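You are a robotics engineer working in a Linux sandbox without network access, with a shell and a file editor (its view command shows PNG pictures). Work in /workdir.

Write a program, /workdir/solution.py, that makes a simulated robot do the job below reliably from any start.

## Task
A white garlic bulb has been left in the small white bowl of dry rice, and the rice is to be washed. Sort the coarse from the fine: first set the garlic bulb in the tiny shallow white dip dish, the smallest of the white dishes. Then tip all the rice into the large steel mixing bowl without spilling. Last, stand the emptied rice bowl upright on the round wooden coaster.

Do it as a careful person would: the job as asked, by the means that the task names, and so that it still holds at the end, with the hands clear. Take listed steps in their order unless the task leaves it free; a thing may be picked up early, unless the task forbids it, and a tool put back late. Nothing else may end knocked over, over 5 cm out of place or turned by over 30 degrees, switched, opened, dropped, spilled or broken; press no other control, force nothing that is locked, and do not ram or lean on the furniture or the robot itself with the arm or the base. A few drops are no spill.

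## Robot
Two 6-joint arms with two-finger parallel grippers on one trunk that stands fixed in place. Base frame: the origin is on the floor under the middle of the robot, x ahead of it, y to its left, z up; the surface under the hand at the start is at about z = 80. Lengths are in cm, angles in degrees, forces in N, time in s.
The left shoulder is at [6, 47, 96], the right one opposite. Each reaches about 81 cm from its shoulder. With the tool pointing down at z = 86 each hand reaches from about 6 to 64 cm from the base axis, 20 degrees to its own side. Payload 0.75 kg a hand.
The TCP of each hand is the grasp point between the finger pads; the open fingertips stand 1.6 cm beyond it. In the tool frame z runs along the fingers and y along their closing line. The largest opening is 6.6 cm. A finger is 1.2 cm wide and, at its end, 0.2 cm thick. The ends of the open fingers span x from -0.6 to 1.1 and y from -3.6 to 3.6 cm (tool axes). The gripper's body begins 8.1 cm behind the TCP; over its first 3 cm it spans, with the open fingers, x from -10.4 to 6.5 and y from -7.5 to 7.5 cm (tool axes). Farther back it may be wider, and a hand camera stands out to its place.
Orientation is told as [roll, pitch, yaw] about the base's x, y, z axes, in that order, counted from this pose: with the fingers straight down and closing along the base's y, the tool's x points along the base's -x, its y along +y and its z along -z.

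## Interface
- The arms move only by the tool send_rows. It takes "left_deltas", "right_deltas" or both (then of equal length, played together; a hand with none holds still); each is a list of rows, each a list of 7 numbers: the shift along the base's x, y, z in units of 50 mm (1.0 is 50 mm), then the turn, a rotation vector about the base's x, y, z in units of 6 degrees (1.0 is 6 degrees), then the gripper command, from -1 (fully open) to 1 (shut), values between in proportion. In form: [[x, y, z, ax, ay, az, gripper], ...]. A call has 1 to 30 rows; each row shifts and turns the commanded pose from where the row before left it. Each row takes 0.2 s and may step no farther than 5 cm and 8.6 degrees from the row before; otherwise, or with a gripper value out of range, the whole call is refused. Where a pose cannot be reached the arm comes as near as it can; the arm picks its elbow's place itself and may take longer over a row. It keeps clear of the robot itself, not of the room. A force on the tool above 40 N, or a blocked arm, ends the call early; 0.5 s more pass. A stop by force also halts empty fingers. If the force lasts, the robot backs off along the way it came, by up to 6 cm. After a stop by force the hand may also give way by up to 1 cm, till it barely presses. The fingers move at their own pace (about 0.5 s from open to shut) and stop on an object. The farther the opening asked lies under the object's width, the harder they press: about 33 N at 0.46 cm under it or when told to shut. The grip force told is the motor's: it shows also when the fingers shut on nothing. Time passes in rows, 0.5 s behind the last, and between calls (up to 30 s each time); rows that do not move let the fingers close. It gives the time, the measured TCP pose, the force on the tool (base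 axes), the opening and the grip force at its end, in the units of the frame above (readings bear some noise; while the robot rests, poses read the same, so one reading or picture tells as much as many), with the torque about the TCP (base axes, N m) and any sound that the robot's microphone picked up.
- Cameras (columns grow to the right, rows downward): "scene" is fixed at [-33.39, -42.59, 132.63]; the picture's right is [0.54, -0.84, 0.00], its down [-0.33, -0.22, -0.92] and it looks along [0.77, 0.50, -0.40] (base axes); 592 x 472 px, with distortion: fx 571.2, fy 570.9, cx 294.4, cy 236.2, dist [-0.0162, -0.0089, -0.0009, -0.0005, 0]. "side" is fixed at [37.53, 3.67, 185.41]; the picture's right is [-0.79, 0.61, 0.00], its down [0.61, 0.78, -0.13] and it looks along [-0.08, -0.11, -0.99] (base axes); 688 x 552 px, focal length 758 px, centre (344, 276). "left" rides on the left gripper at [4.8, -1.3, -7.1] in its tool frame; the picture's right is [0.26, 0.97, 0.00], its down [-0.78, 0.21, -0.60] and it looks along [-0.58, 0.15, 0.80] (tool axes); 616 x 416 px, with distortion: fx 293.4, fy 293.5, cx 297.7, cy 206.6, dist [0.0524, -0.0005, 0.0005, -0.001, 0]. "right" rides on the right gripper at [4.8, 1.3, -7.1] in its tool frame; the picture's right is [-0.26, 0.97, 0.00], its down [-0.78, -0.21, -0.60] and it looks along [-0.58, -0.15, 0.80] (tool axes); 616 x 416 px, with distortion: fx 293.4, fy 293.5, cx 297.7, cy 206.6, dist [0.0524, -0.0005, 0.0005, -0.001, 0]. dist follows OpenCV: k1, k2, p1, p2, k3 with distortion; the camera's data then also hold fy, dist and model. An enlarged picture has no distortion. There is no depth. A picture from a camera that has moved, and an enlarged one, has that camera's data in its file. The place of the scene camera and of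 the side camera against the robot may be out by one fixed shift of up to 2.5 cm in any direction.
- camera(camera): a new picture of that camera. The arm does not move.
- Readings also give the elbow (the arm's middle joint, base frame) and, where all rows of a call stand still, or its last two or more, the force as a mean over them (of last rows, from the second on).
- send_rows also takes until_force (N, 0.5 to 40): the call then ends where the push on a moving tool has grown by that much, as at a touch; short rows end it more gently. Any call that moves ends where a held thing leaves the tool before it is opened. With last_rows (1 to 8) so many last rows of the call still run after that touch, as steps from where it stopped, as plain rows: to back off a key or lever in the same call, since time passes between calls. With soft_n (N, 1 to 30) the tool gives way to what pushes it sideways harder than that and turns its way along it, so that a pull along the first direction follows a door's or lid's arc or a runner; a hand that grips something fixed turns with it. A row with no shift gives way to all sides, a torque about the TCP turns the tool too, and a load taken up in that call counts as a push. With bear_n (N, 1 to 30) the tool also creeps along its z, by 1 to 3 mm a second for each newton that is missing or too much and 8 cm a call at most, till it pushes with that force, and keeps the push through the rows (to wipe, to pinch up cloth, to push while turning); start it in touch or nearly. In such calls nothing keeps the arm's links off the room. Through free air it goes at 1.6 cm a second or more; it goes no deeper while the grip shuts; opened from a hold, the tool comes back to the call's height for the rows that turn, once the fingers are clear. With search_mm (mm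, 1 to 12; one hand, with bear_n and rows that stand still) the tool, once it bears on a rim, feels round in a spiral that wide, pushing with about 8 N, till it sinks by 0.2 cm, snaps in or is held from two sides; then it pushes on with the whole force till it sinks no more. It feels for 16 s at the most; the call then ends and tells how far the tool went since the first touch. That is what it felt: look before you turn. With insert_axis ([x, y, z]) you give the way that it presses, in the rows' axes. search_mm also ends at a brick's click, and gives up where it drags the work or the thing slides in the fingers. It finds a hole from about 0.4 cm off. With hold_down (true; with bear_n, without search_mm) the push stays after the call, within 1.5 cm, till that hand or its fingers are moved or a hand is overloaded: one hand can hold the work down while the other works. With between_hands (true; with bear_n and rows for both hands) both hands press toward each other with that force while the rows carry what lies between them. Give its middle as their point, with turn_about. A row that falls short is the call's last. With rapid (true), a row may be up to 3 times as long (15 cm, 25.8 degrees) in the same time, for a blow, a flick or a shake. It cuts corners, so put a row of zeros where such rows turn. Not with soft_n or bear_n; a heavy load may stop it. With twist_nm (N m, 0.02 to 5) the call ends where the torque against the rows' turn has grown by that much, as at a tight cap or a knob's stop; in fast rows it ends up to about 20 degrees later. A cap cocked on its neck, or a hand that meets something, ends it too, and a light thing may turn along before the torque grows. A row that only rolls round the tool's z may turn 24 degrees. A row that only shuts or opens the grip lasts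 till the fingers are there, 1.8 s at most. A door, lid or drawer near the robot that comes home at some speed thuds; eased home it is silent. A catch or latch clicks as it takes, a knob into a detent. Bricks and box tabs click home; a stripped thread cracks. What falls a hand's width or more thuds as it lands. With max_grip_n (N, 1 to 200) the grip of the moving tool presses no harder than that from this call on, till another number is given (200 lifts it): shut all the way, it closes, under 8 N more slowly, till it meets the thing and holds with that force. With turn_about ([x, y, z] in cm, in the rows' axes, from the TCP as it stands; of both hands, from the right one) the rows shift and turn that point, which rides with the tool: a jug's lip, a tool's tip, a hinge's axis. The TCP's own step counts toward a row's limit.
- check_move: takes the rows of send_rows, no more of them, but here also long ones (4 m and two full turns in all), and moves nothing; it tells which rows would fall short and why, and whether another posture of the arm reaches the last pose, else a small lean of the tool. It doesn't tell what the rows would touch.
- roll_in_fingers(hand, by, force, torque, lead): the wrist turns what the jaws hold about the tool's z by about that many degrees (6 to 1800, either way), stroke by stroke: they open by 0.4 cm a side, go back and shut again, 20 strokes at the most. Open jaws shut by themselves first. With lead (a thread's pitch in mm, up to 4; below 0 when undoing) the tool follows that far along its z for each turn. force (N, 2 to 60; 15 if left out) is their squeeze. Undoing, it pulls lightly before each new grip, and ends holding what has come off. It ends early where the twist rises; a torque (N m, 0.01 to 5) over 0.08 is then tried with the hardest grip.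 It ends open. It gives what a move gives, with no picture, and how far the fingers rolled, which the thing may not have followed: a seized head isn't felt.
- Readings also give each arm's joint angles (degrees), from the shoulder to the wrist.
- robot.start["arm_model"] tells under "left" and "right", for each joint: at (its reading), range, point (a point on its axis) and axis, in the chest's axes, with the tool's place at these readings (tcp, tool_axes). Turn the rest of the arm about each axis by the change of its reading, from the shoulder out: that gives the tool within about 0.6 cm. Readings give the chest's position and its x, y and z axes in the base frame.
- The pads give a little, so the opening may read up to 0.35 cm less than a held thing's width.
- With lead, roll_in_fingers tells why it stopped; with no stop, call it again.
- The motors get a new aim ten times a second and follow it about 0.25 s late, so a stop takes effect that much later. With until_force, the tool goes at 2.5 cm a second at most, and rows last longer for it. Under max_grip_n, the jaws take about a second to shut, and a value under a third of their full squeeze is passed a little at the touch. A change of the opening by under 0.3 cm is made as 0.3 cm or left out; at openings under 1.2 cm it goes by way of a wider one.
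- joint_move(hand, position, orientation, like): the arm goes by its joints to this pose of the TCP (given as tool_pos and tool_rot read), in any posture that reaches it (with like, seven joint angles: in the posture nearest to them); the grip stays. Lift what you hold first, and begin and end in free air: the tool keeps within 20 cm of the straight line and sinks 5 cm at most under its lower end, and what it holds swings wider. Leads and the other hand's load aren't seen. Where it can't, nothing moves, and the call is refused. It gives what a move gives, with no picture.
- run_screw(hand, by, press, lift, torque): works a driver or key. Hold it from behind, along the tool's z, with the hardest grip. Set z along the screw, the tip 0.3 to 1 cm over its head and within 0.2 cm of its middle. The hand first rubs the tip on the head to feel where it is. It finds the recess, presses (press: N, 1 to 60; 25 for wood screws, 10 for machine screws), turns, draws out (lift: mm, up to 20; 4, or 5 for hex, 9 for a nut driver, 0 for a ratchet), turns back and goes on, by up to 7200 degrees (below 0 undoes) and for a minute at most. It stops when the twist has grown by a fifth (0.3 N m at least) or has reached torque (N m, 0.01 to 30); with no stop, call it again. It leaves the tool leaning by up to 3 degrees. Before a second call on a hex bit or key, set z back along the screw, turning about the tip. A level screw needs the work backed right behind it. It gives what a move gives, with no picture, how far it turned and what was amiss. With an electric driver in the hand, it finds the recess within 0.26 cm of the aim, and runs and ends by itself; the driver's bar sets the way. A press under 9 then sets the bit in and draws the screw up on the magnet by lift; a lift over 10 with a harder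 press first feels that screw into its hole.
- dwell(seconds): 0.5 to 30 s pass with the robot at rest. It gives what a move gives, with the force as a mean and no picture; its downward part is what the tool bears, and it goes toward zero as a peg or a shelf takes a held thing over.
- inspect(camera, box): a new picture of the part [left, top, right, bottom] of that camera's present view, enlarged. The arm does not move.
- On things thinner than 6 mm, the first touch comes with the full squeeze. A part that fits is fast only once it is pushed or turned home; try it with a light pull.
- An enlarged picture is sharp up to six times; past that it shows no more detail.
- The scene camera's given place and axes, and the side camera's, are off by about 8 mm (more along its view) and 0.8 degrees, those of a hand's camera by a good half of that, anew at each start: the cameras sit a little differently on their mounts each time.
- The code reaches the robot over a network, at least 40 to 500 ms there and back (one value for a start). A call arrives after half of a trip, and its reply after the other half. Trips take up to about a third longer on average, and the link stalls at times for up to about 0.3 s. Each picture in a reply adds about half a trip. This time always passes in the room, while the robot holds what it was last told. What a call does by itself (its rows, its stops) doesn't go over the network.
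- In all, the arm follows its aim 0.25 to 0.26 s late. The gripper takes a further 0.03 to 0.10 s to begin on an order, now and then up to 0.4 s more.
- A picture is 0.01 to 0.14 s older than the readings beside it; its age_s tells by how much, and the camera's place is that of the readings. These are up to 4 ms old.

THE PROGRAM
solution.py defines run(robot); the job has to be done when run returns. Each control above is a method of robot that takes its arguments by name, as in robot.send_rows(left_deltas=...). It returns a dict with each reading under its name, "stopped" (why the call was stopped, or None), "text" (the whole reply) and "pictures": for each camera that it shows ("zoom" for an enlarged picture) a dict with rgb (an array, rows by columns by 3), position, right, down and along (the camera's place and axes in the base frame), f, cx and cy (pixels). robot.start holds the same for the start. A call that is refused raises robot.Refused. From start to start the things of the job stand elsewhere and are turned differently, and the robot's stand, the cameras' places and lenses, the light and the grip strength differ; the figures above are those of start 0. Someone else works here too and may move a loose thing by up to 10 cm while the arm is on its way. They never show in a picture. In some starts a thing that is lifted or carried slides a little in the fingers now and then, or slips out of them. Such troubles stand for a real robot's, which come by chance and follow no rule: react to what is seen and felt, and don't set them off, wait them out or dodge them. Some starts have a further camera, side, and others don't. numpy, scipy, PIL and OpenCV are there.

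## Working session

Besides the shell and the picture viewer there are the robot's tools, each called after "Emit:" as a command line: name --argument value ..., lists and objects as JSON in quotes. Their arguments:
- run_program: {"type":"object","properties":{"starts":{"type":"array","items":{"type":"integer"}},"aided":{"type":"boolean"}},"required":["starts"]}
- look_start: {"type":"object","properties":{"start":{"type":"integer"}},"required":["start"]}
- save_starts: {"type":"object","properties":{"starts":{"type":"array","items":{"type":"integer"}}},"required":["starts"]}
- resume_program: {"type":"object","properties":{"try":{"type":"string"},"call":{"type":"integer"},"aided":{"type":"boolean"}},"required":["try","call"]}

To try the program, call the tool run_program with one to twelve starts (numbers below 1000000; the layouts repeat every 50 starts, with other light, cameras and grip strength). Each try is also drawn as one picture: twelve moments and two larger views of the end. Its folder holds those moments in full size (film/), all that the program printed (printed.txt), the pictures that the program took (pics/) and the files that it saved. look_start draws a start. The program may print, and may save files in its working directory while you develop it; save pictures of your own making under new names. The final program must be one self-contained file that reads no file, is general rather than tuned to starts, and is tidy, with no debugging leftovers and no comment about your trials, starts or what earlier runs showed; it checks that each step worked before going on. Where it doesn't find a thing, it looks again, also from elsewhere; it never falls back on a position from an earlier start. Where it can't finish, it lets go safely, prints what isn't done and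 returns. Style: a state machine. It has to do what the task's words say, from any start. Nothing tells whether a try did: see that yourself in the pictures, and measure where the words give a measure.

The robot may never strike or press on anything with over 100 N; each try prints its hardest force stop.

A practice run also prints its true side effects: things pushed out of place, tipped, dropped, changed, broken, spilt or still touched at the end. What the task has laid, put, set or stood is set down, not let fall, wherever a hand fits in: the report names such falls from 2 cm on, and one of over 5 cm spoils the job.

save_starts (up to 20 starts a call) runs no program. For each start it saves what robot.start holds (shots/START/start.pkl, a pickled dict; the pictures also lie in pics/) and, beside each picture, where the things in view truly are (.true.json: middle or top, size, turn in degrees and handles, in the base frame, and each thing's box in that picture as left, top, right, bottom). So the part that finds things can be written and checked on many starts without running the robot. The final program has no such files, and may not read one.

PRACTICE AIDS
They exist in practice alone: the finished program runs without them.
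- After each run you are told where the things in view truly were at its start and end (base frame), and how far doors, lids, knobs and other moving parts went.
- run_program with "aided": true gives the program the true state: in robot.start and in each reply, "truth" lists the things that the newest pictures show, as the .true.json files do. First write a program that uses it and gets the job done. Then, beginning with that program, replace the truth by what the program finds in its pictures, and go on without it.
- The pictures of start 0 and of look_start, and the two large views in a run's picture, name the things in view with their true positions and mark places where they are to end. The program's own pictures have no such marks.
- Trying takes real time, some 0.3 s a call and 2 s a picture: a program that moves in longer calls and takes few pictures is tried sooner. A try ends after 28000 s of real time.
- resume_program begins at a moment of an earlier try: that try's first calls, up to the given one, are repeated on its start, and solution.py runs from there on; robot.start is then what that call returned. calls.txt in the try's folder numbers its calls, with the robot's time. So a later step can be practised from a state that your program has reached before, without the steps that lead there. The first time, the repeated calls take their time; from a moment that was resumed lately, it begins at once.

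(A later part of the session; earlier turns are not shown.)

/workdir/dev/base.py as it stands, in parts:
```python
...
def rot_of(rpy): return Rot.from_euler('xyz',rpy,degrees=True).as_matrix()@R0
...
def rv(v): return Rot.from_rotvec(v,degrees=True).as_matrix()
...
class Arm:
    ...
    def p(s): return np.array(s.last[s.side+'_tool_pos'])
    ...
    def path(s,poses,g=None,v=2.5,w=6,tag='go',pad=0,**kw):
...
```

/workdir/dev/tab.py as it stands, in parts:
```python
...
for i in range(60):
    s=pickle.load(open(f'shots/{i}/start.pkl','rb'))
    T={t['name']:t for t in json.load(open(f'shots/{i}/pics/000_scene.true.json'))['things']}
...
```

View /tmp/m1.png

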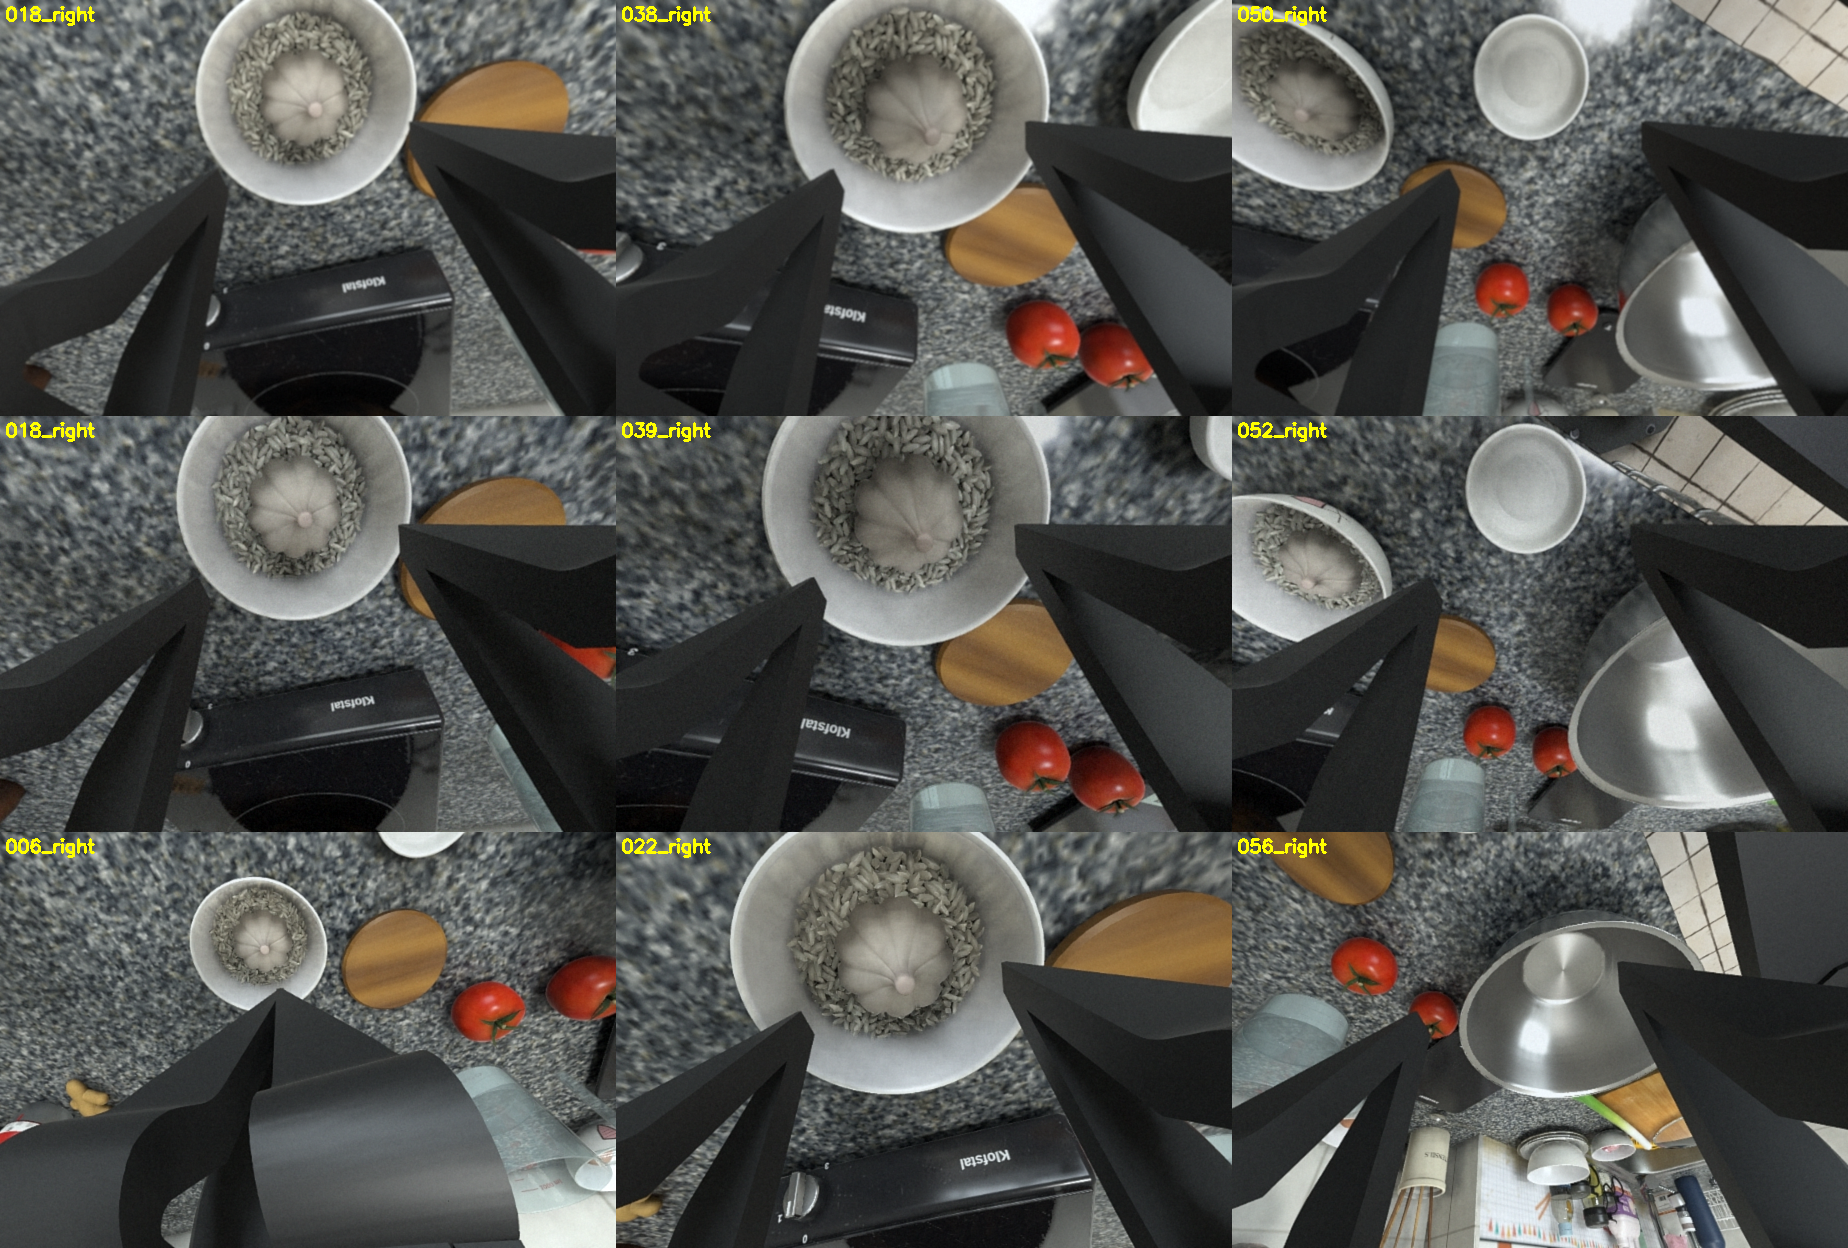

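```bash
cd /workdir; cat > dev/vis.py <<'E'
import numpy as np, cv2
from scipy.spatial.transform import Rotation as Rot
from scipy.optimize import least_squares
from scipy.ndimage import map_coordinates, gaussian_filter1d
class Cam:
    def __init__(s,p):
        s.rgb=p['rgb']; s.C=np.array(p['position'],float)
        u,_,vt=np.linalg.svd(np.array([p['right'],p['down'],p['along']]).T); s.R=u@vt
        s.K=np.array([[p['f'],0,p['cx']],[0,p.get('fy',p['f']),p['cy']],[0,0,1.]]); s.D=np.array(p.get('dist',np.zeros(5)),float)
        s.gray=cv2.cvtColor(s.rgb,cv2.COLOR_RGB2GRAY).astype(np.float32)
    def proj(s,P):
        X=(np.asarray(P,float)-s.C)@s.R; z=np.maximum(X[...,2],1e-3)
        x=np.clip(X[...,0]/z,-3,3);y=np.clip(X[...,1]/z,-3,3);r2=x*x+y*y;k1,k2,p1,p2,k3=s.D
        f=1+k1*r2+k2*np.minimum(r2,2)**2
        xd=x*f+2*p1*x*y+p2*(r2+2*x*x); yd=y*f+p1*(r2+2*y*y)+2*p2*x*y
        return np.stack([s.K[0,0]*xd+s.K[0,2],s.K[1,1]*yd+s.K[1,2]],-1)
    def norm(s,uv):
        n=cv2.undistortPoints(np.asarray(uv,float).reshape(-1,1,2),s.K,s.D).reshape(-1,2)
        return np.c_[n,np.ones(len(n))]
    def hit(s,uv,z):
        d=s.norm(uv)@s.R.T
        return s.C+d*((z-s.C[2])/d[:,2])[:,None]
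    def ortho(s,x0,y0,nx,ny,res,z,img=None):
        X,Y=np.meshgrid(x0+np.arange(nx)*res,y0+np.arange(ny)*res)
        uv=s.proj(np.stack([X,Y,np.full_like(X,z)],-1)).astype(np.float32)
        return cv2.remap(s.rgb if img is None else img,uv[...,0],uv[...,1],cv2.INTER_LINEAR)
E
cat > dev/ba.py <<'E'
import sys,json; sys.path.insert(0,'dev')
from base import *
from vis import *
from scipy.sparse import lil_matrix
np.set_printoptions(precision=2,suppress=True,linewidth=200)
def fingermask(rgb):
    g=cv2.GaussianBlur(cv2.cvtColor(rgb,cv2.COLOR_RGB2GRAY).astype(np.float32),(0,0),1)
    hp=np.abs(g-cv2.GaussianBlur(g,(0,0),4)); return cv2.GaussianBlur(hp,(0,0),8)>2.0
def rim_points(c,ctr,r,z,span):
    a=np.linspace(0,2*np.pi,90,endpoint=False); rr=r+np.linspace(-span,span,81)
    P=np.stack([ctr[0]+np.cos(a)[:,None]*rr,ctr[1]+np.sin(a)[:,None]*rr,np.full((90,81),z)],-1)
    uv=c.proj(P); I=map_coordinates(c.gray,[uv[...,1],uv[...,0]],order=1,cval=np.nan)
    G=-gaussian_filter1d(I,1.5,axis=1,order=1); ok=np.isfinite(G).all(1); G=np.nan_to_num(G)
    k=G[:,3:-3].argmax(1)+3; i=np.arange(90)
    ok&=(I[i,np.maximum(k-12,0)]>120)&(I[i,np.maximum(k-12,0)]-I[i,np.minimum(k+12,80)]>40)
    view=(c.C-P[:,40]); out=(view[:,0]*np.cos(a)+view[:,1]*np.sin(a))/view[:,2]
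    ok&=out<0.08
    return uv[i,k][ok]
def run(d,side='right',show=True):
    L=pickle.load(open(d+'/log.pkl','rb'))
    T={t['name']:np.array(t['centre']) for t in L[0]['r']['truth']}
    E=[e for e in L if e['tag'].startswith('pic') and side in e['r']['pictures']]
    cams=[Cam(e['r']['pictures'][side]) for e in E]; n=len(cams)
    sift=cv2.SIFT_create(2500,contrastThreshold=0.02); F=[]
    x0,y0,res=22,T['small rice bowl'][1]-25,0.08
    for c in cams:
        m=fingermask(c.rgb).astype(np.uint8)*255
        o=c.ortho(x0,y0,450,750,res,80.,c.gray).astype(np.uint8); mo=c.ortho(x0,y0,450,750,res,80.,m)
        kp,de=sift.detectAndCompute(o,cv2.erode(mo,np.ones((5,5))))
        P=np.array([k.pt for k in kp]).reshape(-1,2)*res+[x0,y0]
        keep=np.linalg.norm(P-T['small rice bowl'][:2],axis=1)>6
        P=P[keep];de=de[keep] if de is not None else None
        X=(np.c_[P,np.full(len(P),80.)]-c.C)@c.R
        F.append((P,de,X/X[:,2:]))
    M=[]; bf=cv2.BFMatcher()
    for i in range(n):
        for j in range(i):
            if len(F[i][0])<10 or len(F[j][0])<10: continue
            m=[a for a,b in bf.knnMatch(F[i][1],F[j][1],k=2) if a.distance<.75*b.distance]
            a=np.array([x.queryIdx for x in m],int);b=np.array([x.trainIdx for x in m],int)
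            if len(a)<15: continue
            H,inl=cv2.findHomography(F[i][0][a],F[j][0][b],cv2.RANSAC,0.1)
            if H is None or inl.sum()<15: continue
            k=np.flatnonzero(inl); k=k[np.linspace(0,len(k)-1,min(len(k),40)).astype(int)]
            M.append((i,j,F[i][2][a[k]],F[j][2][b[k]]))
    C0=[c.C.copy() for c in cams];Rr=[c.R.copy() for c in cams]
    rims=[]
    def pose(x,i): return C0[i]+x[6*i:6*i+3],rv(x[6*i+3:6*i+6])@Rr[i]
    def hit(C,R,X,z): dd=X@R.T; return (C+dd*((z-C[2])/dd[:,2])[:,None])[:,:2]
    def res_(x,pat=False):
        ps=[pose(x,i) for i in range(n)]; r=[];who=[]
        for i,j,a,b in M:
            e=(hit(*ps[i],a,80)-hit(*ps[j],b,80)).ravel()/0.04*np.sqrt(400/((ps[i][0][2]-80)*(ps[j][0][2]-80)))
            r.append(e);who.append((len(e),(i,j)))
        for i,ctr,rad,z,X in rims:
            e=(np.linalg.norm(hit(*ps[i],X,z)-ctr,axis=1)-rad)/0.04; r.append(e);who.append((len(e),(i,)))
        for i in range(n): r.append(x[6*i:6*i+6]/np.array([1,1,1,5,5,5]));who.append((6,(i,)))
        r=np.concatenate(r)
        if not pat: return r
        S=lil_matrix((len(r),6*n));k=0
        for m,w in who:
            for i in w: S[k:k+m,6*i:6*i+6]=1
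            k+=m
        return S
    x=np.zeros(6*n)
    def solve(x):
        from scipy.optimize._numdiff import approx_derivative
        S=res_(x,True)
        for it in range(8):
            r=res_(x); J=approx_derivative(res_,x,method='2-point',abs_step=1e-5,sparsity=S).toarray(); w=1/(1+r*r); w[-6*n:]=1
            x=x-np.linalg.solve(J.T@(J*w[:,None]),J.T@(r*w))
        return x
    x=solve(x)
    for span in (2.5,0.8,0.4):
        rims.clear()
        for i,c in enumerate(cams):
            c.C,c.R=pose(x,i)
            for nm,rad,z in (('small rice bowl',5.8,85.68),('dip dish',4.2,82.9)):
                uv=rim_points(c,T[nm],rad,z,span)
                if len(uv)>25: rims.append((i,T[nm][:2],rad,z,c.norm(uv)))
        x=solve(x)
    r=res_(x); print('pairs',len(M),'median res',np.median(np.abs(r)))
    out=[]
    for i,e in enumerate(E):
        C,R=pose(x,i); l=e['last']; p=np.array(l[side+'_tool_pos']);Rt=rot_of(l[side+'_tool_rot'])
        dR=R@Rr[i].T; tp=C+dR@(p-C0[i]); w=Rot.from_matrix(dR).as_rotvec(degrees=True)
        out.append((C,R))
        if show: print(i,p,l[side+'_tool_rot'],'dTCP',tp-p,'drot',w,'tool',Rt.T@w,'dT tool',Rt.T@(tp-p),sum(i in m[:2] for m in M))
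    pickle.dump(out,open(d+'/poses.pkl','wb'))
if __name__=='__main__':
    for d in sys.argv[1:]: run(d)
E
time python3 dev/ba.py runs/005_start1 runs/005_start3 runs/005_start8
```

```text
pairs 317 median res 0.2380510852799716
0 [ 36.84 -19.1  110.39] [0.2, -0.4, 0.1] dTCP [-0.58 -0.63  0.74] drot [1.72 1.29 1.77] tool [-1.73  1.29 -1.75] dT tool [ 0.58 -0.63 -0.75] 25
1 [ 36.95 -19.06 103.28] [-0.8, 0.7, 0.0] dTCP [-0.48 -0.57  0.82] drot [1.94 1.3  1.16] tool [-1.92  1.28 -1.21] dT tool [ 0.49 -0.58 -0.81] 25
2 [ 36.89 -19.   103.19] [-0.7, 0.8, 0.0] dTCP [-0.51 -0.56  0.75] drot [1.91 1.32 1.15] tool [-1.89  1.31 -1.19] dT tool [ 0.52 -0.57 -0.74] 25
3 [ 36.88 -19.   103.2 ] [-0.7, 0.8, 0.0] dTCP [-0.52 -0.57  0.76] drot [1.92 1.32 1.15] tool [-1.9   1.31 -1.19] dT tool [ 0.53 -0.58 -0.74] 25
4 [ 36.79 -14.34 103.98] [0.2, -0.2, 0.1] dTCP [-0.53 -0.69  0.74] drot [1.77 1.38 1.35] tool [-1.78  1.38 -1.33] dT tool [ 0.53 -0.69 -0.75] 25
5 [ 41.58 -19.04 104.05] [0.2, -0.2, 0.0] dTCP [-0.6  -0.5   0.73] drot [1.98 1.05 1.41] tool [-1.98  1.06 -1.4 ] dT tool [ 0.59 -0.49 -0.74] 25
6 [ 39.78 -21.92  96.99] [-1.0, 1.4, 0.0] dTCP [-0.42 -0.47  0.78] drot [2.03 1.09 0.65] tool [-2.02  1.08 -0.72] dT tool [ 0.44 -0.49 -0.76] 25
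7 [ 39.73 -22.14  93.59] [0.3, -0.4, 0.0] dTCP [-0.4  -0.53  0.74] drot [1.93 1.04 0.34] tool [-1.93  1.04 -0.32] dT tool [ 0.4  -0.52 -0.75] 25
8 [ 39.67 -22.24  90.53] [0.3, -0.4, 0.0] dTCP [-0.37 -0.55  0.73] drot [1.88 1.   0.11] tool [-1.88  1.   -0.09] dT tool [ 0.36 -0.55 -0.74] 24
9 [ 39.68 -22.2   88.97] [0.4, -0.5, 0.0] dTCP [-0.36 -0.58  0.72] drot [ 1.84  0.95 -0.02] tool [-1.84  0.95  0.04] dT tool [ 0.36 -0.57 -0.72] 24
10 [ 39.96 -22.31  88.59] [0.2, -0.2, 0.1] dTCP [-0.41 -0.6   0.68] drot [ 1.83  0.97 -0.04] tool [-1.83  0.96  0.05] dT tool [ 0.41 -0.59 -0.68] 24
11 [ 39.93 -22.33  88.49] [0.1, -0.1, 0.1] dTCP [-0.35 -0.54  0.7 ] drot [ 1.86  0.94 -0.04] tool [-1.86  0.94  0.05] dT tool [ 0.35 -0.54 -0.7 ] 24
12 [ 39.71 -21.96  88.52] [0.1, -0.1, 0.0] dTCP [-0.35 -0.58  0.67] drot [ 1.81  0.97 -0.04] tool [-1.81  0.97  0.04] dT tool [ 0.35 -0.58 -0.67] 24
13 [ 39.75 -22.11  88.48] [0.1, 0.0, 0.1] dTCP [-0.35 -0.49  0.69] drot [ 1.88  0.93 -0.01] tool [-1.88  0.92  0.02] dT tool [ 0.35 -0.48 -0.69] 24
14 [ 39.5  -22.35  90.57] [-1.0, 1.5, 0.1] dTCP [-0.39 -0.53  0.67] drot [1.96 1.   0.14] tool [-1.96  0.99 -0.2 ] dT tool [ 0.41 -0.54 -0.65] 24
15 [ 39.59 -22.22  94.61] [0.7, 2.2, 39.5] dTCP [-0.03 -0.57  0.7 ] drot [2.42 1.08 0.21] tool [-2.55 -0.7  -0.32] dT tool [ 0.41 -0.42 -0.69] 25
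16 [ 39.76 -22.12  90.59] [0.6, -0.1, 39.8] dTCP [-0.   -0.62  0.75] drot [2.24 1.04 0.09] tool [-2.39 -0.64 -0.09] dT tool [ 0.4  -0.47 -0.75] 25
17 [ 39.6  -22.18  96.54] [3.0, 1.0, 89.7] dTCP [ 0.38 -0.32  0.67] drot [2.79 1.46 0.5 ] tool [-1.47 -2.75 -0.67] dT tool [ 0.33 -0.35 -0.68] 25
18 [ 39.89 -22.29  96.86] [-1.8, 0.5, -29.9] dTCP [-0.63 -0.29  0.72] drot [1.85 1.21 0.84] tool [-1.    1.94 -0.91] dT tool [ 0.41 -0.59 -0.7 ] 24
19 [ 35.65 -25.12  97.42] [0.7, -28.8, 40.0] dTCP [-0.03 -0.94  0.54] drot [ 1.87  0.58 -0.28] tool [-1.45 -0.77  1.1 ] dT tool [ 0.29 -0.69 -0.79] 25
20 [ 37.61 -25.01  93.6 ] [0.4, -45.4, 41.1] dTCP [ 0.18 -1.22  0.51] drot [ 1.1  -0.25 -0.46] tool [-0.14 -0.92  0.79] dT tool [ 0.1  -1.04 -0.84] 25
21 [31.92 -8.78 98.06] [0.4, -0.5, 39.8] dTCP [-0.19 -0.85  0.7 ] drot [1.9  1.57 0.88] tool [-2.47 -0.   -0.86] dT tool [ 0.68 -0.53 -0.71] 25
22 [31.85 -8.52 90.51] [0.4, -0.3, 39.8] dTCP [-0.1  -0.77  0.77] drot [1.86 1.58 0.34] tool [-2.44  0.02 -0.33] dT tool [ 0.57 -0.53 -0.78] 17
23 [ 43.74 -13.15  98.55] [0.6, -8.1, 39.9] dTCP [-0.16 -0.73  0.68] drot [2.14 1.11 0.92] tool [-2.46 -0.51 -0.59] dT tool [ 0.48 -0.45 -0.76] 25
24 [ 32.27  -4.52 106.95] [0.9, -8.9, 69.4] dTCP [ 0.05 -0.78  0.67] drot [1.85 1.71 1.65] tool [-2.48 -1.11 -1.3 ] dT tool [ 0.6  -0.31 -0.78] 25
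25 [ 39.97 -21.79 100.85] [0.8, 1.4, 40.4] dTCP [-0.08 -0.55  0.74] drot [2.48 1.09 0.98] tool [-2.57 -0.76 -1.06] dT tool [ 0.44 -0.35 -0.73] 25
pairs 322 median res 0.2855436249915533
0 [ 36.64 -24.37 109.82] [-0.3, 0.2, 0.0] dTCP [ 0.08 -0.05  0.45] drot [1.98 1.05 3.06] tool [-1.97  1.03 -3.07] dT tool [-0.08 -0.05 -0.45] 25
1 [ 37.06 -24.05 104.14] [0.0, -0.2, -0.1] dTCP [ 0.12 -0.03  0.45] drot [1.95 1.07 2.67] tool [-1.96  1.07 -2.66] dT tool [-0.12 -0.03 -0.45] 25
2 [ 36.95 -23.94 104.02] [0.2, 0.0, -0.1] dTCP [ 0.12 -0.01  0.43] drot [1.96 1.09 2.66] tool [-1.96  1.11 -2.65] dT tool [-0.12 -0.01 -0.43] 25
3 [ 36.95 -23.97 103.98] [0.1, 0.0, -0.1] dTCP [ 0.11 -0.02  0.43] drot [1.98 1.07 2.66] tool [-1.98  1.08 -2.66] dT tool [-0.11 -0.02 -0.43] 25
4 [ 36.8  -19.3  103.85] [0.0, -0.2, -0.1] dTCP [ 0.11 -0.05  0.43] drot [1.83 1.24 2.71] tool [-1.83  1.24 -2.71] dT tool [-0.11 -0.05 -0.43] 25
5 [ 41.7  -24.15 103.8 ] [0.0, -0.1, -0.1] dTCP [ 0.17 -0.03  0.43] drot [2.05 0.92 2.74] tool [-2.06  0.93 -2.74] dT tool [-0.17 -0.03 -0.43] 25
6 [ 39.94 -26.99  96.95] [-0.6, 1.3, 0.0] dTCP [ 0.21 -0.02  0.4 ] drot [2.1  0.88 2.23] tool [-2.05  0.86 -2.29] dT tool [-0.2  -0.02 -0.4 ] 25
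7 [ 39.76 -27.07  93.35] [0.4, -0.4, 0.1] dTCP [ 0.22 -0.05  0.35] drot [1.97 0.82 2.  ] tool [-1.99  0.83 -1.98] dT tool [-0.22 -0.05 -0.35] 25
8 [ 39.83 -27.03  90.35] [0.4, -0.4, 0.1] dTCP [ 0.26 -0.08  0.38] drot [1.9  0.82 1.83] tool [-1.92  0.83 -1.81] dT tool [-0.27 -0.08 -0.37] 25
9 [ 39.9  -26.97  88.83] [0.4, -0.3, 0.1] dTCP [ 0.28 -0.09  0.37] drot [1.85 0.77 1.75] tool [-1.86  0.78 -1.74] dT tool [-0.28 -0.08 -0.36] 25
10 [ 39.94 -27.17  88.45] [0.1, 0.1, 0.1] dTCP [ 0.28 -0.06  0.36] drot [1.89 0.8  1.75] tool [-1.89  0.8  -1.75] dT tool [-0.28 -0.06 -0.36] 25
11 [ 39.86 -27.25  88.37] [0.0, 0.3, 0.1] dTCP [ 0.28 -0.06  0.33] drot [1.89 0.8  1.73] tool [-1.88  0.8  -1.74] dT tool [-0.28 -0.06 -0.34] 24
12 [ 39.56 -26.86  88.29] [0.0, 0.4, 0.1] dTCP [ 0.29 -0.07  0.34] drot [1.86 0.82 1.72] tool [-1.85  0.82 -1.73] dT tool [-0.29 -0.07 -0.34] 25
13 [ 39.58 -27.08  88.21] [-0.1, 0.5, 0.0] dTCP [ 0.26 -0.06  0.37] drot [1.9  0.84 1.72] tool [-1.88  0.84 -1.74] dT tool [-0.26 -0.06 -0.37] 24
14 [ 39.36 -27.32  90.61] [-0.8, 1.8, 0.0] dTCP [ 0.27 -0.05  0.36] drot [2.03 0.89 1.84] tool [-1.97  0.87 -1.92] dT tool [-0.25 -0.06 -0.37] 25
15 [ 39.6  -27.22  94.45] [1.0, 2.3, 39.8] dTCP [0.21 0.17 0.4 ] drot [2.07 1.11 2.05] tool [-2.21 -0.44 -2.15] dT tool [-0.26  0.   -0.41] 25
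16 [ 39.97 -27.09  90.4 ] [0.5, -0.2, 39.9] dTCP [0.25 0.18 0.38] drot [1.86 0.99 1.82] tool [-2.07 -0.42 -1.82] dT tool [-0.31 -0.02 -0.38] 25
17 [ 39.69 -27.16  96.5 ] [2.6, 0.7, 89.6] dTCP [0.01 0.39 0.45] drot [1.93 1.28 2.21] tool [-1.27 -1.82 -2.31] dT tool [-0.38  0.02 -0.46] 25
18 [ 39.94 -27.13  96.98] [-1.1, 0.4, -29.9] dTCP [ 0.1  -0.18  0.4 ] drot [2.04 0.74 2.26] tool [-1.39  1.61 -2.3 ] dT tool [-0.18 -0.11 -0.39] 24
19 [ 35.87 -30.    97.5 ] [0.9, -28.9, 40.0] dTCP [ 0.24 -0.04  0.62] drot [ 0.84 -0.15  1.73] tool [-1.31 -0.64 -1.26] dT tool [-0.44 -0.18 -0.47] 25
20 [ 37.89 -29.96  93.64] [-0.3, -45.4, 41.4] dTCP [ 0.39 -0.38  0.71] drot [ 0.15 -0.94  0.85] tool [-0.24 -0.81 -0.95] dT tool [-0.54 -0.55 -0.46] 25
21 [ 27.65 -15.39  97.87] [0.0, -0.4, 40.1] dTCP [0.04 0.16 0.4 ] drot [1.32 1.71 2.26] tool [-2.13  0.46 -2.25] dT tool [-0.14  0.09 -0.4 ] 25
22 [ 27.79 -15.06  90.34] [0.1, -0.6, 40.1] dTCP [0.11 0.14 0.36] drot [1.21 1.52 1.84] tool [-1.93  0.39 -1.82] dT tool [-0.18  0.03 -0.36] 22
23 [ 43.57 -18.26  99.56] [0.5, -9.6, 40.2] dTCP [0.16 0.1  0.5 ] drot [1.53 0.87 2.5 ] tool [-2.12 -0.31 -2.18] dT tool [-0.27 -0.02 -0.46] 25
24 [ 27.74 -10.85 106.33] [0.9, -7.9, 69.4] dTCP [-0.08  0.27  0.59] drot [1.04 1.51 2.86] tool [-2.15 -0.4  -2.6 ] dT tool [-0.3   0.18 -0.55] 25
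25 [ 39.76 -26.96 102.28] [0.3, -0.5, 40.4] dTCP [0.17 0.21 0.45] drot [2.   1.08 2.53] tool [-2.24 -0.46 -2.52] dT tool [-0.27  0.06 -0.44] 25
pairs 318 median res 0.2284341723948244
0 [ 36.7  -19.14 110.54] [0.6, -0.3, 0.1] dTCP [-0.46  1.   -0.  ] drot [ 2.2  -1.39 -2.24] tool [-2.18 -1.42  2.24] dT tool [0.45 1.   0.01] 25
1 [ 36.86 -19.03 103.7 ] [-0.2, 0.6, 0.1] dTCP [-0.37  1.   -0.  ] drot [ 2.2  -1.42 -2.38] tool [-2.22 -1.41  2.36] dT tool [0.37 1.   0.  ] 25
2 [ 36.91 -19.14 103.53] [-0.3, 0.7, 0.1] dTCP [-0.37  0.99  0.  ] drot [ 2.19 -1.42 -2.39] tool [-2.22 -1.41  2.37] dT tool [ 0.37  0.99 -0.  ] 25
3 [ 36.91 -19.15 103.53] [-0.3, 0.7, 0.1] dTCP [-0.37  0.99 -0.  ] drot [ 2.19 -1.41 -2.38] tool [-2.22 -1.4   2.36] dT tool [0.37 0.99 0.  ] 25
4 [ 36.77 -14.54 104.02] [0.2, 0.1, 0.1] dTCP [-0.46  0.99 -0.03] drot [ 2.33 -1.21 -2.34] tool [-2.33 -1.22  2.33] dT tool [0.46 0.99 0.04] 25
5 [ 41.57 -19.2  104.05] [0.3, 0.1, 0.0] dTCP [-0.33  0.97 -0.02] drot [ 2.11 -1.59 -2.33] tool [-2.11 -1.61  2.32] dT tool [0.33 0.97 0.03] 25
6 [ 39.74 -22.03  97.13] [-0.7, 1.4, 0.1] dTCP [-0.25  0.95 -0.03] drot [ 1.98 -1.66 -2.51] tool [-2.03 -1.63  2.48] dT tool [0.25 0.95 0.02] 25
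7 [ 39.7  -22.08  93.62] [0.6, -0.2, 0.1] dTCP [-0.25  0.9  -0.01] drot [ 2.08 -1.6  -2.57] tool [-2.07 -1.63  2.56] dT tool [0.25 0.9  0.02] 25
8 [ 39.71 -22.13  90.56] [0.6, -0.2, 0.1] dTCP [-0.22  0.91 -0.06] drot [ 2.04 -1.58 -2.64] tool [-2.03 -1.61  2.63] dT tool [0.22 0.91 0.06] 24
9 [ 39.77 -22.15  89.11] [0.6, -0.2, 0.1] dTCP [-0.23  0.91 -0.04] drot [ 2.03 -1.57 -2.67] tool [-2.02 -1.61  2.66] dT tool [0.22 0.91 0.05] 24
10 [ 39.94 -22.36  88.65] [0.3, 0.2, 0.1] dTCP [-0.2   0.9  -0.08] drot [ 2.02 -1.59 -2.68] tool [-2.03 -1.61  2.67] dT tool [0.2  0.9  0.09] 24
11 [ 39.84 -22.38  88.53] [0.2, 0.3, 0.1] dTCP [-0.22  0.89 -0.09] drot [ 2.01 -1.62 -2.66] tool [-2.02 -1.63  2.64] dT tool [0.21 0.89 0.09] 24
12 [ 39.59 -22.08  88.56] [0.2, 0.3, 0.1] dTCP [-0.23  0.91 -0.07] drot [ 2.03 -1.62 -2.67] tool [-2.04 -1.63  2.66] dT tool [0.23 0.91 0.08] 24
13 [ 39.7  -22.17  88.55] [0.2, 0.3, 0.1] dTCP [-0.2   0.89 -0.08] drot [ 2.03 -1.6  -2.66] tool [-2.04 -1.62  2.65] dT tool [0.2  0.89 0.09] 24
14 [ 39.39 -22.46  90.6 ] [-0.8, 1.8, 0.1] dTCP [-0.23  0.92 -0.11] drot [ 1.95 -1.67 -2.64] tool [-2.03 -1.63  2.6 ] dT tool [0.22 0.92 0.11] 24
15 [ 39.51 -22.28  94.58] [0.8, 2.0, 39.8] dTCP [-0.51  0.79 -0.06] drot [ 1.89 -1.58 -2.67] tool [-0.53 -2.46  2.61] dT tool [-0.11  0.93  0.06] 25
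16 [ 39.79 -22.17  90.65] [0.6, -0.2, 39.9] dTCP [-0.48  0.79 -0.04] drot [ 1.94 -1.53 -2.69] tool [-0.5  -2.45  2.66] dT tool [-0.13  0.91  0.05] 25
17 [ 39.62 -22.33  96.61] [3.0, 1.2, 89.7] dTCP [-0.63  0.45 -0.02] drot [ 1.77 -1.57 -2.56] tool [ 1.5  -1.91  2.5 ] dT tool [-0.45  0.63  0.05] 25
18 [ 39.83 -22.18  97.12] [-1.1, 0.3, -29.7] dTCP [-0.08  0.89 -0.07] drot [ 2.05 -1.73 -2.39] tool [-2.65 -0.44  2.39] dT tool [0.51 0.74 0.06] 25
19 [ 35.81 -25.12  97.66] [0.7, -28.7, 40.1] dTCP [-0.46  0.68  0.41] drot [ 2.76 -0.87 -2.44] tool [-0.19 -2.47  2.86] dT tool [-0.27  0.82 -0.31] 25
20 [ 37.73 -24.98  93.78] [0.0, -45.5, 41.6] dTCP [-0.26 -0.04  0.35] drot [ 1.66 -0.51 -3.2 ] tool [ 1.65 -1.49  2.89] dT tool [-0.09  0.14 -0.41] 25
21 [33.39 -7.04 97.84] [0.5, 0.0, 39.8] dTCP [-0.84  0.97 -0.06] drot [ 2.53 -0.75 -2.41] tool [-1.46 -2.22  2.4 ] dT tool [0.03 1.28 0.08] 25
22 [33.45 -6.85 90.49] [0.6, -0.3, 39.7] dTCP [-0.79  0.98 -0.05] drot [ 2.51 -0.73 -2.55] tool [-1.45 -2.2   2.53] dT tool [-0.01  1.26  0.07] 25
23 [ 43.66 -13.21  98.  ] [0.6, -7.3, 39.9] dTCP [-0.61  0.87  0.08] drot [ 2.41 -1.15 -2.43] tool [-0.79 -2.45  2.52] dT tool [-0.1   1.06 -0.06] 25
24 [ 33.46  -2.9  107.89] [0.6, -9.8, 69.6] dTCP [-1.04  0.82  0.13] drot [ 2.57 -0.25 -2.22] tool [-0.28 -2.52  2.28] dT tool [-0.42  1.26 -0.04] 18
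25 [ 39.9  -21.96 101.02] [0.9, 1.7, 40.5] dTCP [-0.55  0.83  0.02] drot [ 1.92 -1.58 -2.45] tool [-0.51 -2.49  2.4 ] dT tool [-0.12  0.99 -0.01] 25
real	1m30.037s
user	1m57.715s
sys	0m0.782s
```

```bash
cd /workdir; cat > dev/f1.py <<'E'
import sys,json; sys.path.insert(0,'dev')
from base import *
from vis import *
out=[]
for d in ('1','3','8'):
    L=pickle.load(open(f'runs/005_start{d}/log.pkl','rb'))
    E=[e for e in L if e['tag']=='pic' and e['last']['right_width']>6.5]
    G=np.array([cv2.cvtColor(e['r']['pictures']['right']['rgb'],cv2.COLOR_RGB2GRAY) for e in E])
    out.append(np.hstack([np.clip(G.mean(0)*2,0,255),np.clip(G[[0,1,3,5]].std(0)*6,0,255),np.clip(G[[0,1,3,5]].max(0)*2.,0,255)]).astype(np.uint8))
cv2.imwrite('/tmp/m1.png',np.vstack(out))
E
python3 dev/f1.py
```

```text
(no output)
```

View /tmp/m1.png

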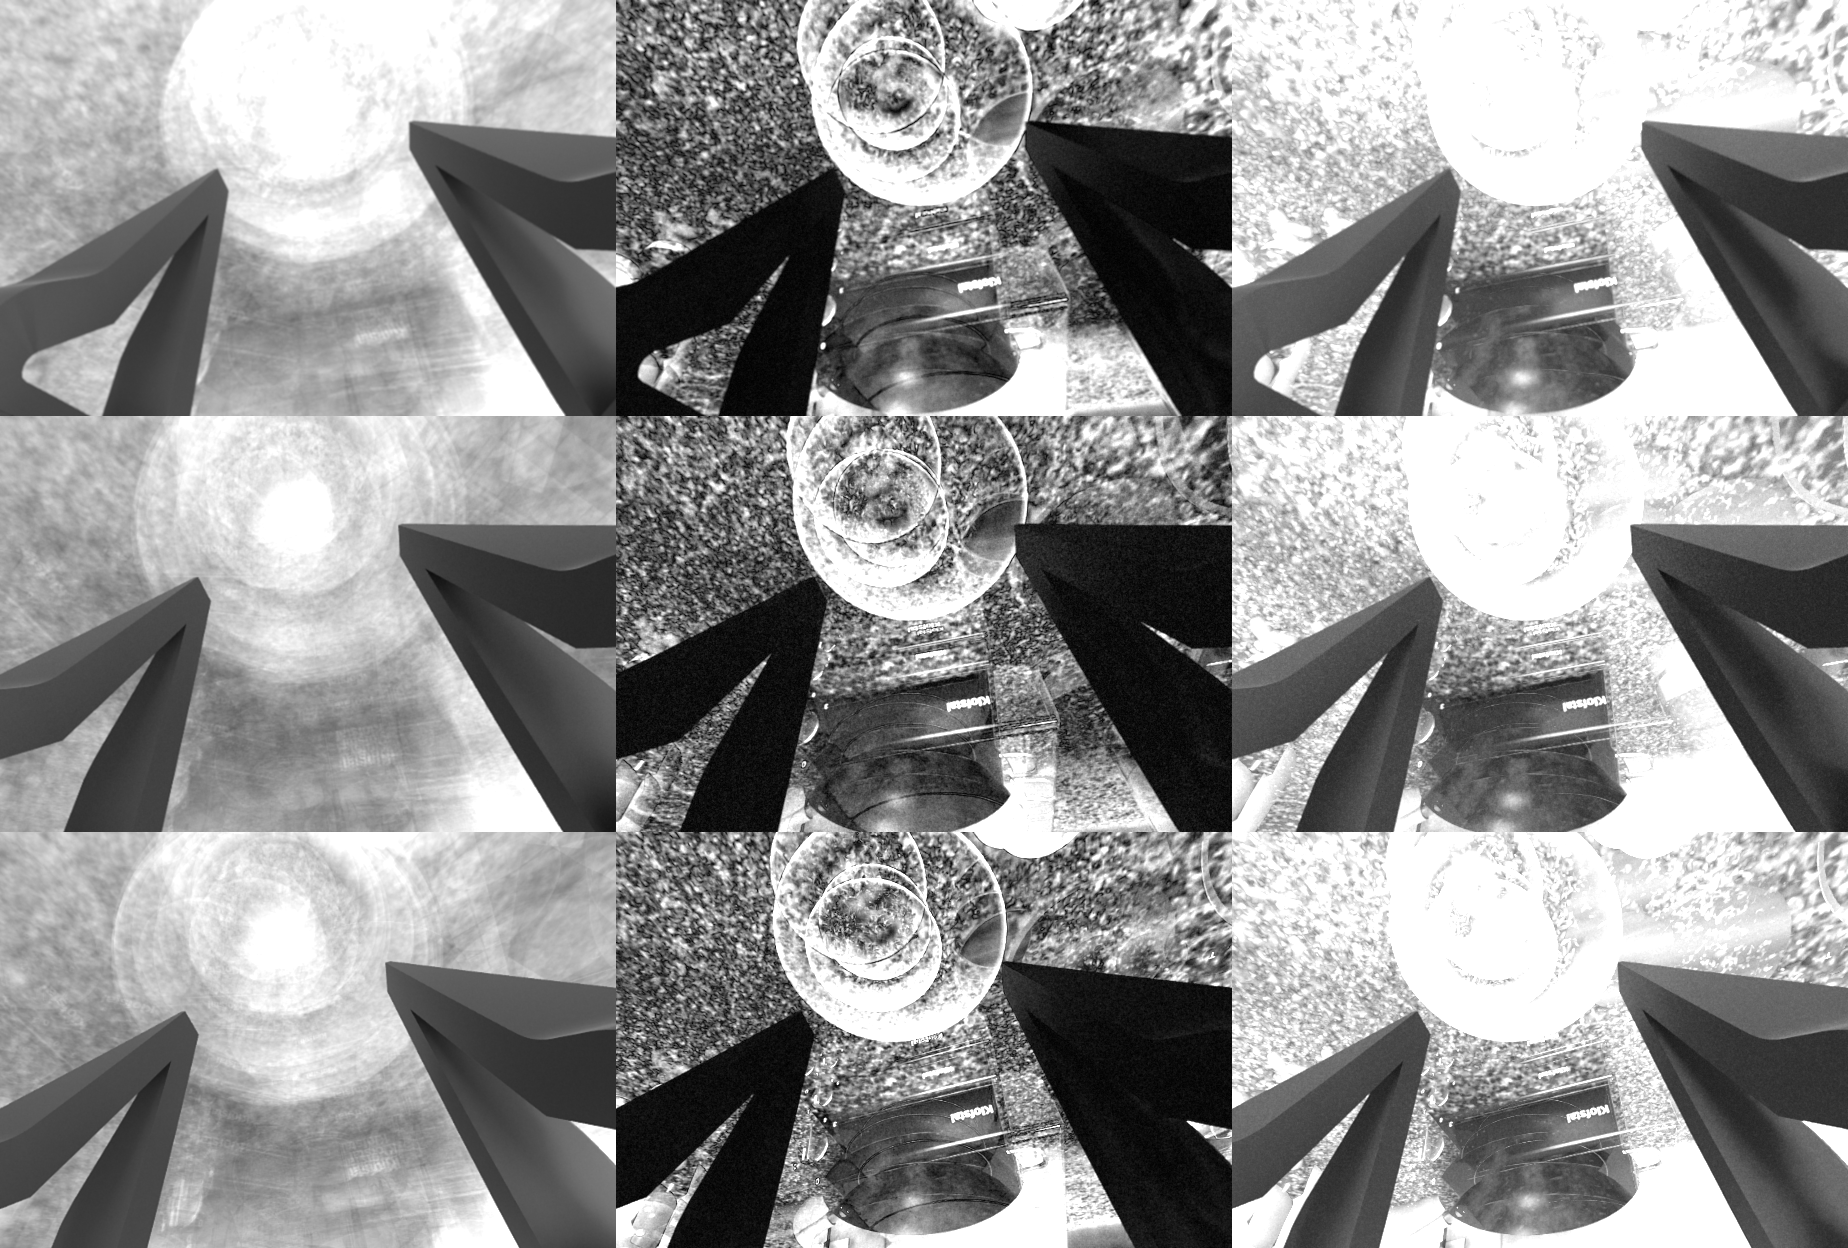

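```bash
cd /workdir; cat > dev/f2.py <<'E'
import sys,json; sys.path.insert(0,'dev')
from base import *
from vis import *
np.set_printoptions(precision=3,suppress=True,linewidth=200)
def toolcam(st,side,gray=None):
    c=Cam(st['pictures'][side]); p=np.array(st[side+'_tool_pos']);R=rot_of(st[side+'_tool_rot'])
    c.C=R.T@(c.C-p); c.R=R.T@c.R
    if gray is not None: c.gray=gray
    c.C0=c.C.copy();c.R0=c.R.copy(); return c
def edges(m,w=6.6):
    A=np.array([m[0],w/2+m[1],1.6]);B=np.array([m[2],w/2+m[3],1.6])
    A2=A+np.array([m[4],m[5],-1])*2.5;B2=B+np.array([m[6],m[7],-1])*3
    out=[]
    for s in (1,-1):
        f=np.array([1,s,1]); out+=[(A2*f,A*f,s),(A*f,B*f,s),(B*f,B2*f,s)]
    return out
def samples(m):
    P=[];Q=[];S=[]
    for k,(a,b,s) in enumerate(edges(m)):
        n=8 if k%3==1 else 32
        t=(np.arange(n)+.5)/n*.8+.1
        P.append(a+t[:,None]*(b-a));Q.append(np.tile((b-a)/np.linalg.norm(b-a),(n,1)));S.append(np.full(n,s))
    return np.concatenate(P),np.concatenate(Q),np.concatenate(S)
def normals(c,P,Q,S):
    uv=c.proj(P); t=c.proj(P+.05*Q)-uv; t/=np.linalg.norm(t,axis=1)[:,None]
    return uv,np.stack([-t[:,1],t[:,0]],1)*S[:,None]
def setm(c,x): c.C=c.C0+x[:3]; c.R=rv(x[3:])@c.R0
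def coarse(c,m):
    P,Q,S=samples(m); g=np.log(cv2.GaussianBlur(c.gray,(0,0),1.)+10); best=(-9,None)
    setm(c,np.zeros(6)); uv,n=normals(c,P,Q,S)
    o=np.stack(np.meshgrid(np.arange(-1,1.01,.08),np.arange(-1,1.01,.08),np.arange(-1.2,1.21,.15)),-1).reshape(-1,3)@c.R.T
    U=c.proj(P[None]-o[:,None])
    f=lambda d: map_coordinates(g,[(U+d*n)[...,1],(U+d*n)[...,0]],order=1,mode='nearest')
    sc=np.clip(f(2.5)-f(-2.5),-.5,.7).mean(1); k=sc.argmax()
    return np.r_[o[k],0,0,0],sc[k]
def measure(c,m,span=4):
    P,Q,S=samples(m); uv,n=normals(c,P,Q,S); d=np.arange(-span-2,span+2.01,.25)
    U=uv[:,None]+n[:,None]*d[:,None]; I=map_coordinates(c.gray,[U[...,1],U[...,0]],order=1,mode='nearest')
    I=I.reshape(-1,4,len(d)).mean(1); G=gaussian_filter1d(I,3,axis=1,order=1)/np.sqrt(I+10); k=G[:,8:-8].argmax(1)+8
    return uv+n*np.repeat(d[k],4)[:,None],n
def resid(c,m,x,obs):
    setm(c,x); P,Q,S=samples(m); return (((c.proj(P)-obs[0])*obs[1]).sum(1)).reshape(-1,4).mean(1)
if __name__=='__main__':
    cams=[]
    for d in ('1','3','8'):
        L=pickle.load(open(f'runs/005_start{d}/log.pkl','rb'))
        E=[e for e in L if e['tag']=='pic' and e['last']['right_width']>6.5]
        G=np.array([cv2.cvtColor(e['r']['pictures']['right']['rgb'],cv2.COLOR_RGB2GRAY) for e in E])
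        cams.append(toolcam(L[0]['r'],'right',G.mean(0).astype(np.float32)))
    c=cams[0]; print(c.C,c.R.T)
    pts={0:((616,134),(410,122)),1:((410,122),(410,150)),2:((410,150),(560,400)),3:((20,277),(218,169)),4:((218,169),(228,190)),5:((228,190),(196,380))}
    def r0(v):
        setm(c,np.r_[v[8:],0,0,0]); r=[]
        for k,(a,b,s) in enumerate(edges(v[:8])):
            p,q=np.array(pts[k],float); n=np.array([q[1]-p[1],p[0]-q[0]]);n/=np.linalg.norm(n)
            r+=list((c.proj(np.array([a,b]))-p)@n)
        return np.r_[r,v[8:]/.3,(v[1]-.1)/.05,v[3]/.05]
    v=least_squares(r0,np.array([.8,.1,-.3,0,.2,.3,-.2,0,0,0,0])).x; print(v,r0(v)); m=v[:8]
    for i in range(60):
        st=pickle.load(open(f'shots/{i}/start.pkl','rb'))
        cams+=[toolcam(st,'right'),toolcam(st,'left')]
    X=[];sc=[]
    for c in cams: x,s=coarse(c,m); X.append(x);sc.append(s)
    print(np.sort(sc).round(2))
    keep=[i for i in range(len(cams)) if sc[i]>.35]; cams=[cams[i] for i in keep]; X=np.array(X)[keep]
    pri=np.array([.3,.3,.3,1,1,1])
    for it in range(5):
        obs=[]
        for c,x in zip(cams,X): setm(c,x); obs.append(measure(c,m,5 if it<2 else 2))
        n=len(cams)
        for gn in range(4):
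            H=np.zeros((8+6*n,)*2);g=np.zeros(8+6*n);allr=[]
            for i,c in enumerate(cams):
                v=np.r_[m,X[i]]; f=lambda v:resid(c,v[:8],v[8:],obs[i])/.4
                r=f(v);J=np.array([(f(v+1e-4*e)-r)/1e-4 for e in np.eye(14)]).T; w=1/(1+r*r);allr.append(r)
                ix=np.r_[np.arange(8),8+6*i+np.arange(6)]
                H[np.ix_(ix,ix)]+=J.T@(J*w[:,None]); g[ix]+=J.T@(r*w)
                H[ix[8:],ix[8:]]+=1/pri**2; g[ix[8:]]+=X[i]/pri**2
            d=-np.linalg.solve(H,g); m=m+d[:8];X=X+d[8:].reshape(-1,6)
        print(m,np.median(np.abs(allr))*.4,X.mean(0),X.std(0))
    print(X[:3]); print('norm',np.sort(np.linalg.norm(X[:,:3],axis=1)).round(2))
E
time python3 dev/f2.py
```

```text
[ 4.785  1.343 -7.06 ] [[-0.258  0.966  0.   ]
 [-0.775 -0.207 -0.597]
 [-0.577 -0.154  0.802]]
[ 0.485  0.046 -0.456  0.014  0.274  0.276 -0.345  0.1    0.    -0.565 -0.57 ] [ 0.    -0.002 -0.163 -0.237  0.579  0.    -0.    -0.025 -1.032  0.124  0.538  0.     0.    -1.882 -1.901 -1.083  0.284]
[0.42 0.46 0.46 0.46 0.47 0.47 0.48 0.48 0.48 0.49 0.5  0.5  0.51 0.51 0.51 0.52 0.52 0.52 0.52 0.52 0.52 0.52 0.52 0.52 0.53 0.53 0.53 0.53 0.53 0.53 0.53 0.53 0.53 0.54 0.54 0.54 0.54 0.54 0.54
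 0.54 0.54 0.54 0.54 0.54 0.54 0.54 0.54 0.55 0.55 0.55 0.55 0.55 0.55 0.55 0.55 0.55 0.55 0.55 0.56 0.56 0.56 0.56 0.56 0.56 0.56 0.57 0.57 0.57 0.57 0.57 0.57 0.57 0.57 0.57 0.57 0.57 0.57 0.57
 0.57 0.57 0.57 0.58 0.58 0.58 0.58 0.58 0.58 0.58 0.59 0.59 0.59 0.59 0.59 0.59 0.59 0.59 0.59 0.6  0.6  0.6  0.6  0.61 0.61 0.61 0.61 0.61 0.61 0.61 0.61 0.62 0.62 0.62 0.62 0.63 0.63 0.63 0.63
 0.64 0.64 0.65 0.65 0.67 0.69]
[ 0.932 -0.008 -0.067 -0.032  0.223  0.373 -0.326  0.079] 0.11359236029222547 [ 0.    -0.038  0.035 -0.046  0.114  0.034] [0.344 0.286 0.44  0.38  0.255 0.397]
[ 0.934 -0.009 -0.071 -0.031  0.211  0.397 -0.324  0.078] 0.10070511167885819 [ 0.    -0.038  0.036 -0.051  0.116  0.034] [0.344 0.286 0.44  0.392 0.285 0.423]
[ 0.933 -0.009 -0.071 -0.031  0.211  0.397 -0.326  0.079] 0.06464579023063992 [ 0.    -0.04   0.036 -0.062  0.114  0.033] [0.343 0.286 0.44  0.391 0.284 0.416]
[ 0.933 -0.009 -0.072 -0.031  0.21   0.4   -0.325  0.079] 0.050977638712179876 [ 0.    -0.039  0.036 -0.057  0.113  0.035] [0.344 0.285 0.44  0.382 0.284 0.413]
[ 0.933 -0.009 -0.072 -0.03   0.211  0.399 -0.326  0.079] 0.05151565461286731 [ 0.    -0.041  0.036 -0.065  0.113  0.03 ] [0.345 0.285 0.44  0.389 0.282 0.414]
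[[ 0.345 -0.547 -0.426  0.131 -0.167 -0.063]
 [-0.299 -0.134 -0.169 -0.513 -0.064  0.244]
 [ 0.093  0.288  0.181 -0.468  0.138 -0.012]]
norm [0.07 0.08 0.14 0.15 0.18 0.18 0.2  0.21 0.23 0.23 0.23 0.23 0.26 0.29 0.3  0.3  0.31 0.31 0.32 0.32 0.32 0.33 0.35 0.35 0.35 0.36 0.36 0.36 0.36 0.37 0.37 0.38 0.38 0.38 0.38 0.38 0.38 0.39 0.4
 0.4  0.4  0.4  0.41 0.42 0.42 0.42 0.42 0.43 0.43 0.44 0.44 0.45 0.46 0.47 0.47 0.48 0.48 0.49 0.49 0.49 0.49 0.49 0.52 0.53 0.53 0.55 0.55 0.55 0.55 0.58 0.58 0.59 0.62 0.62 0.62 0.63 0.63 0.63
 0.63 0.63 0.64 0.64 0.64 0.64 0.65 0.65 0.65 0.66 0.66 0.67 0.67 0.68 0.68 0.7  0.7  0.74 0.75 0.75 0.76 0.77 0.81 0.81 0.82 0.83 0.84 0.85 0.85 0.86 0.89 0.89 0.91 0.95 0.97 1.04 1.06 1.09 1.1
 1.11 1.22 1.28 1.34 1.39 1.53]
real	0m22.679s
user	0m20.919s
sys	0m1.972s
```

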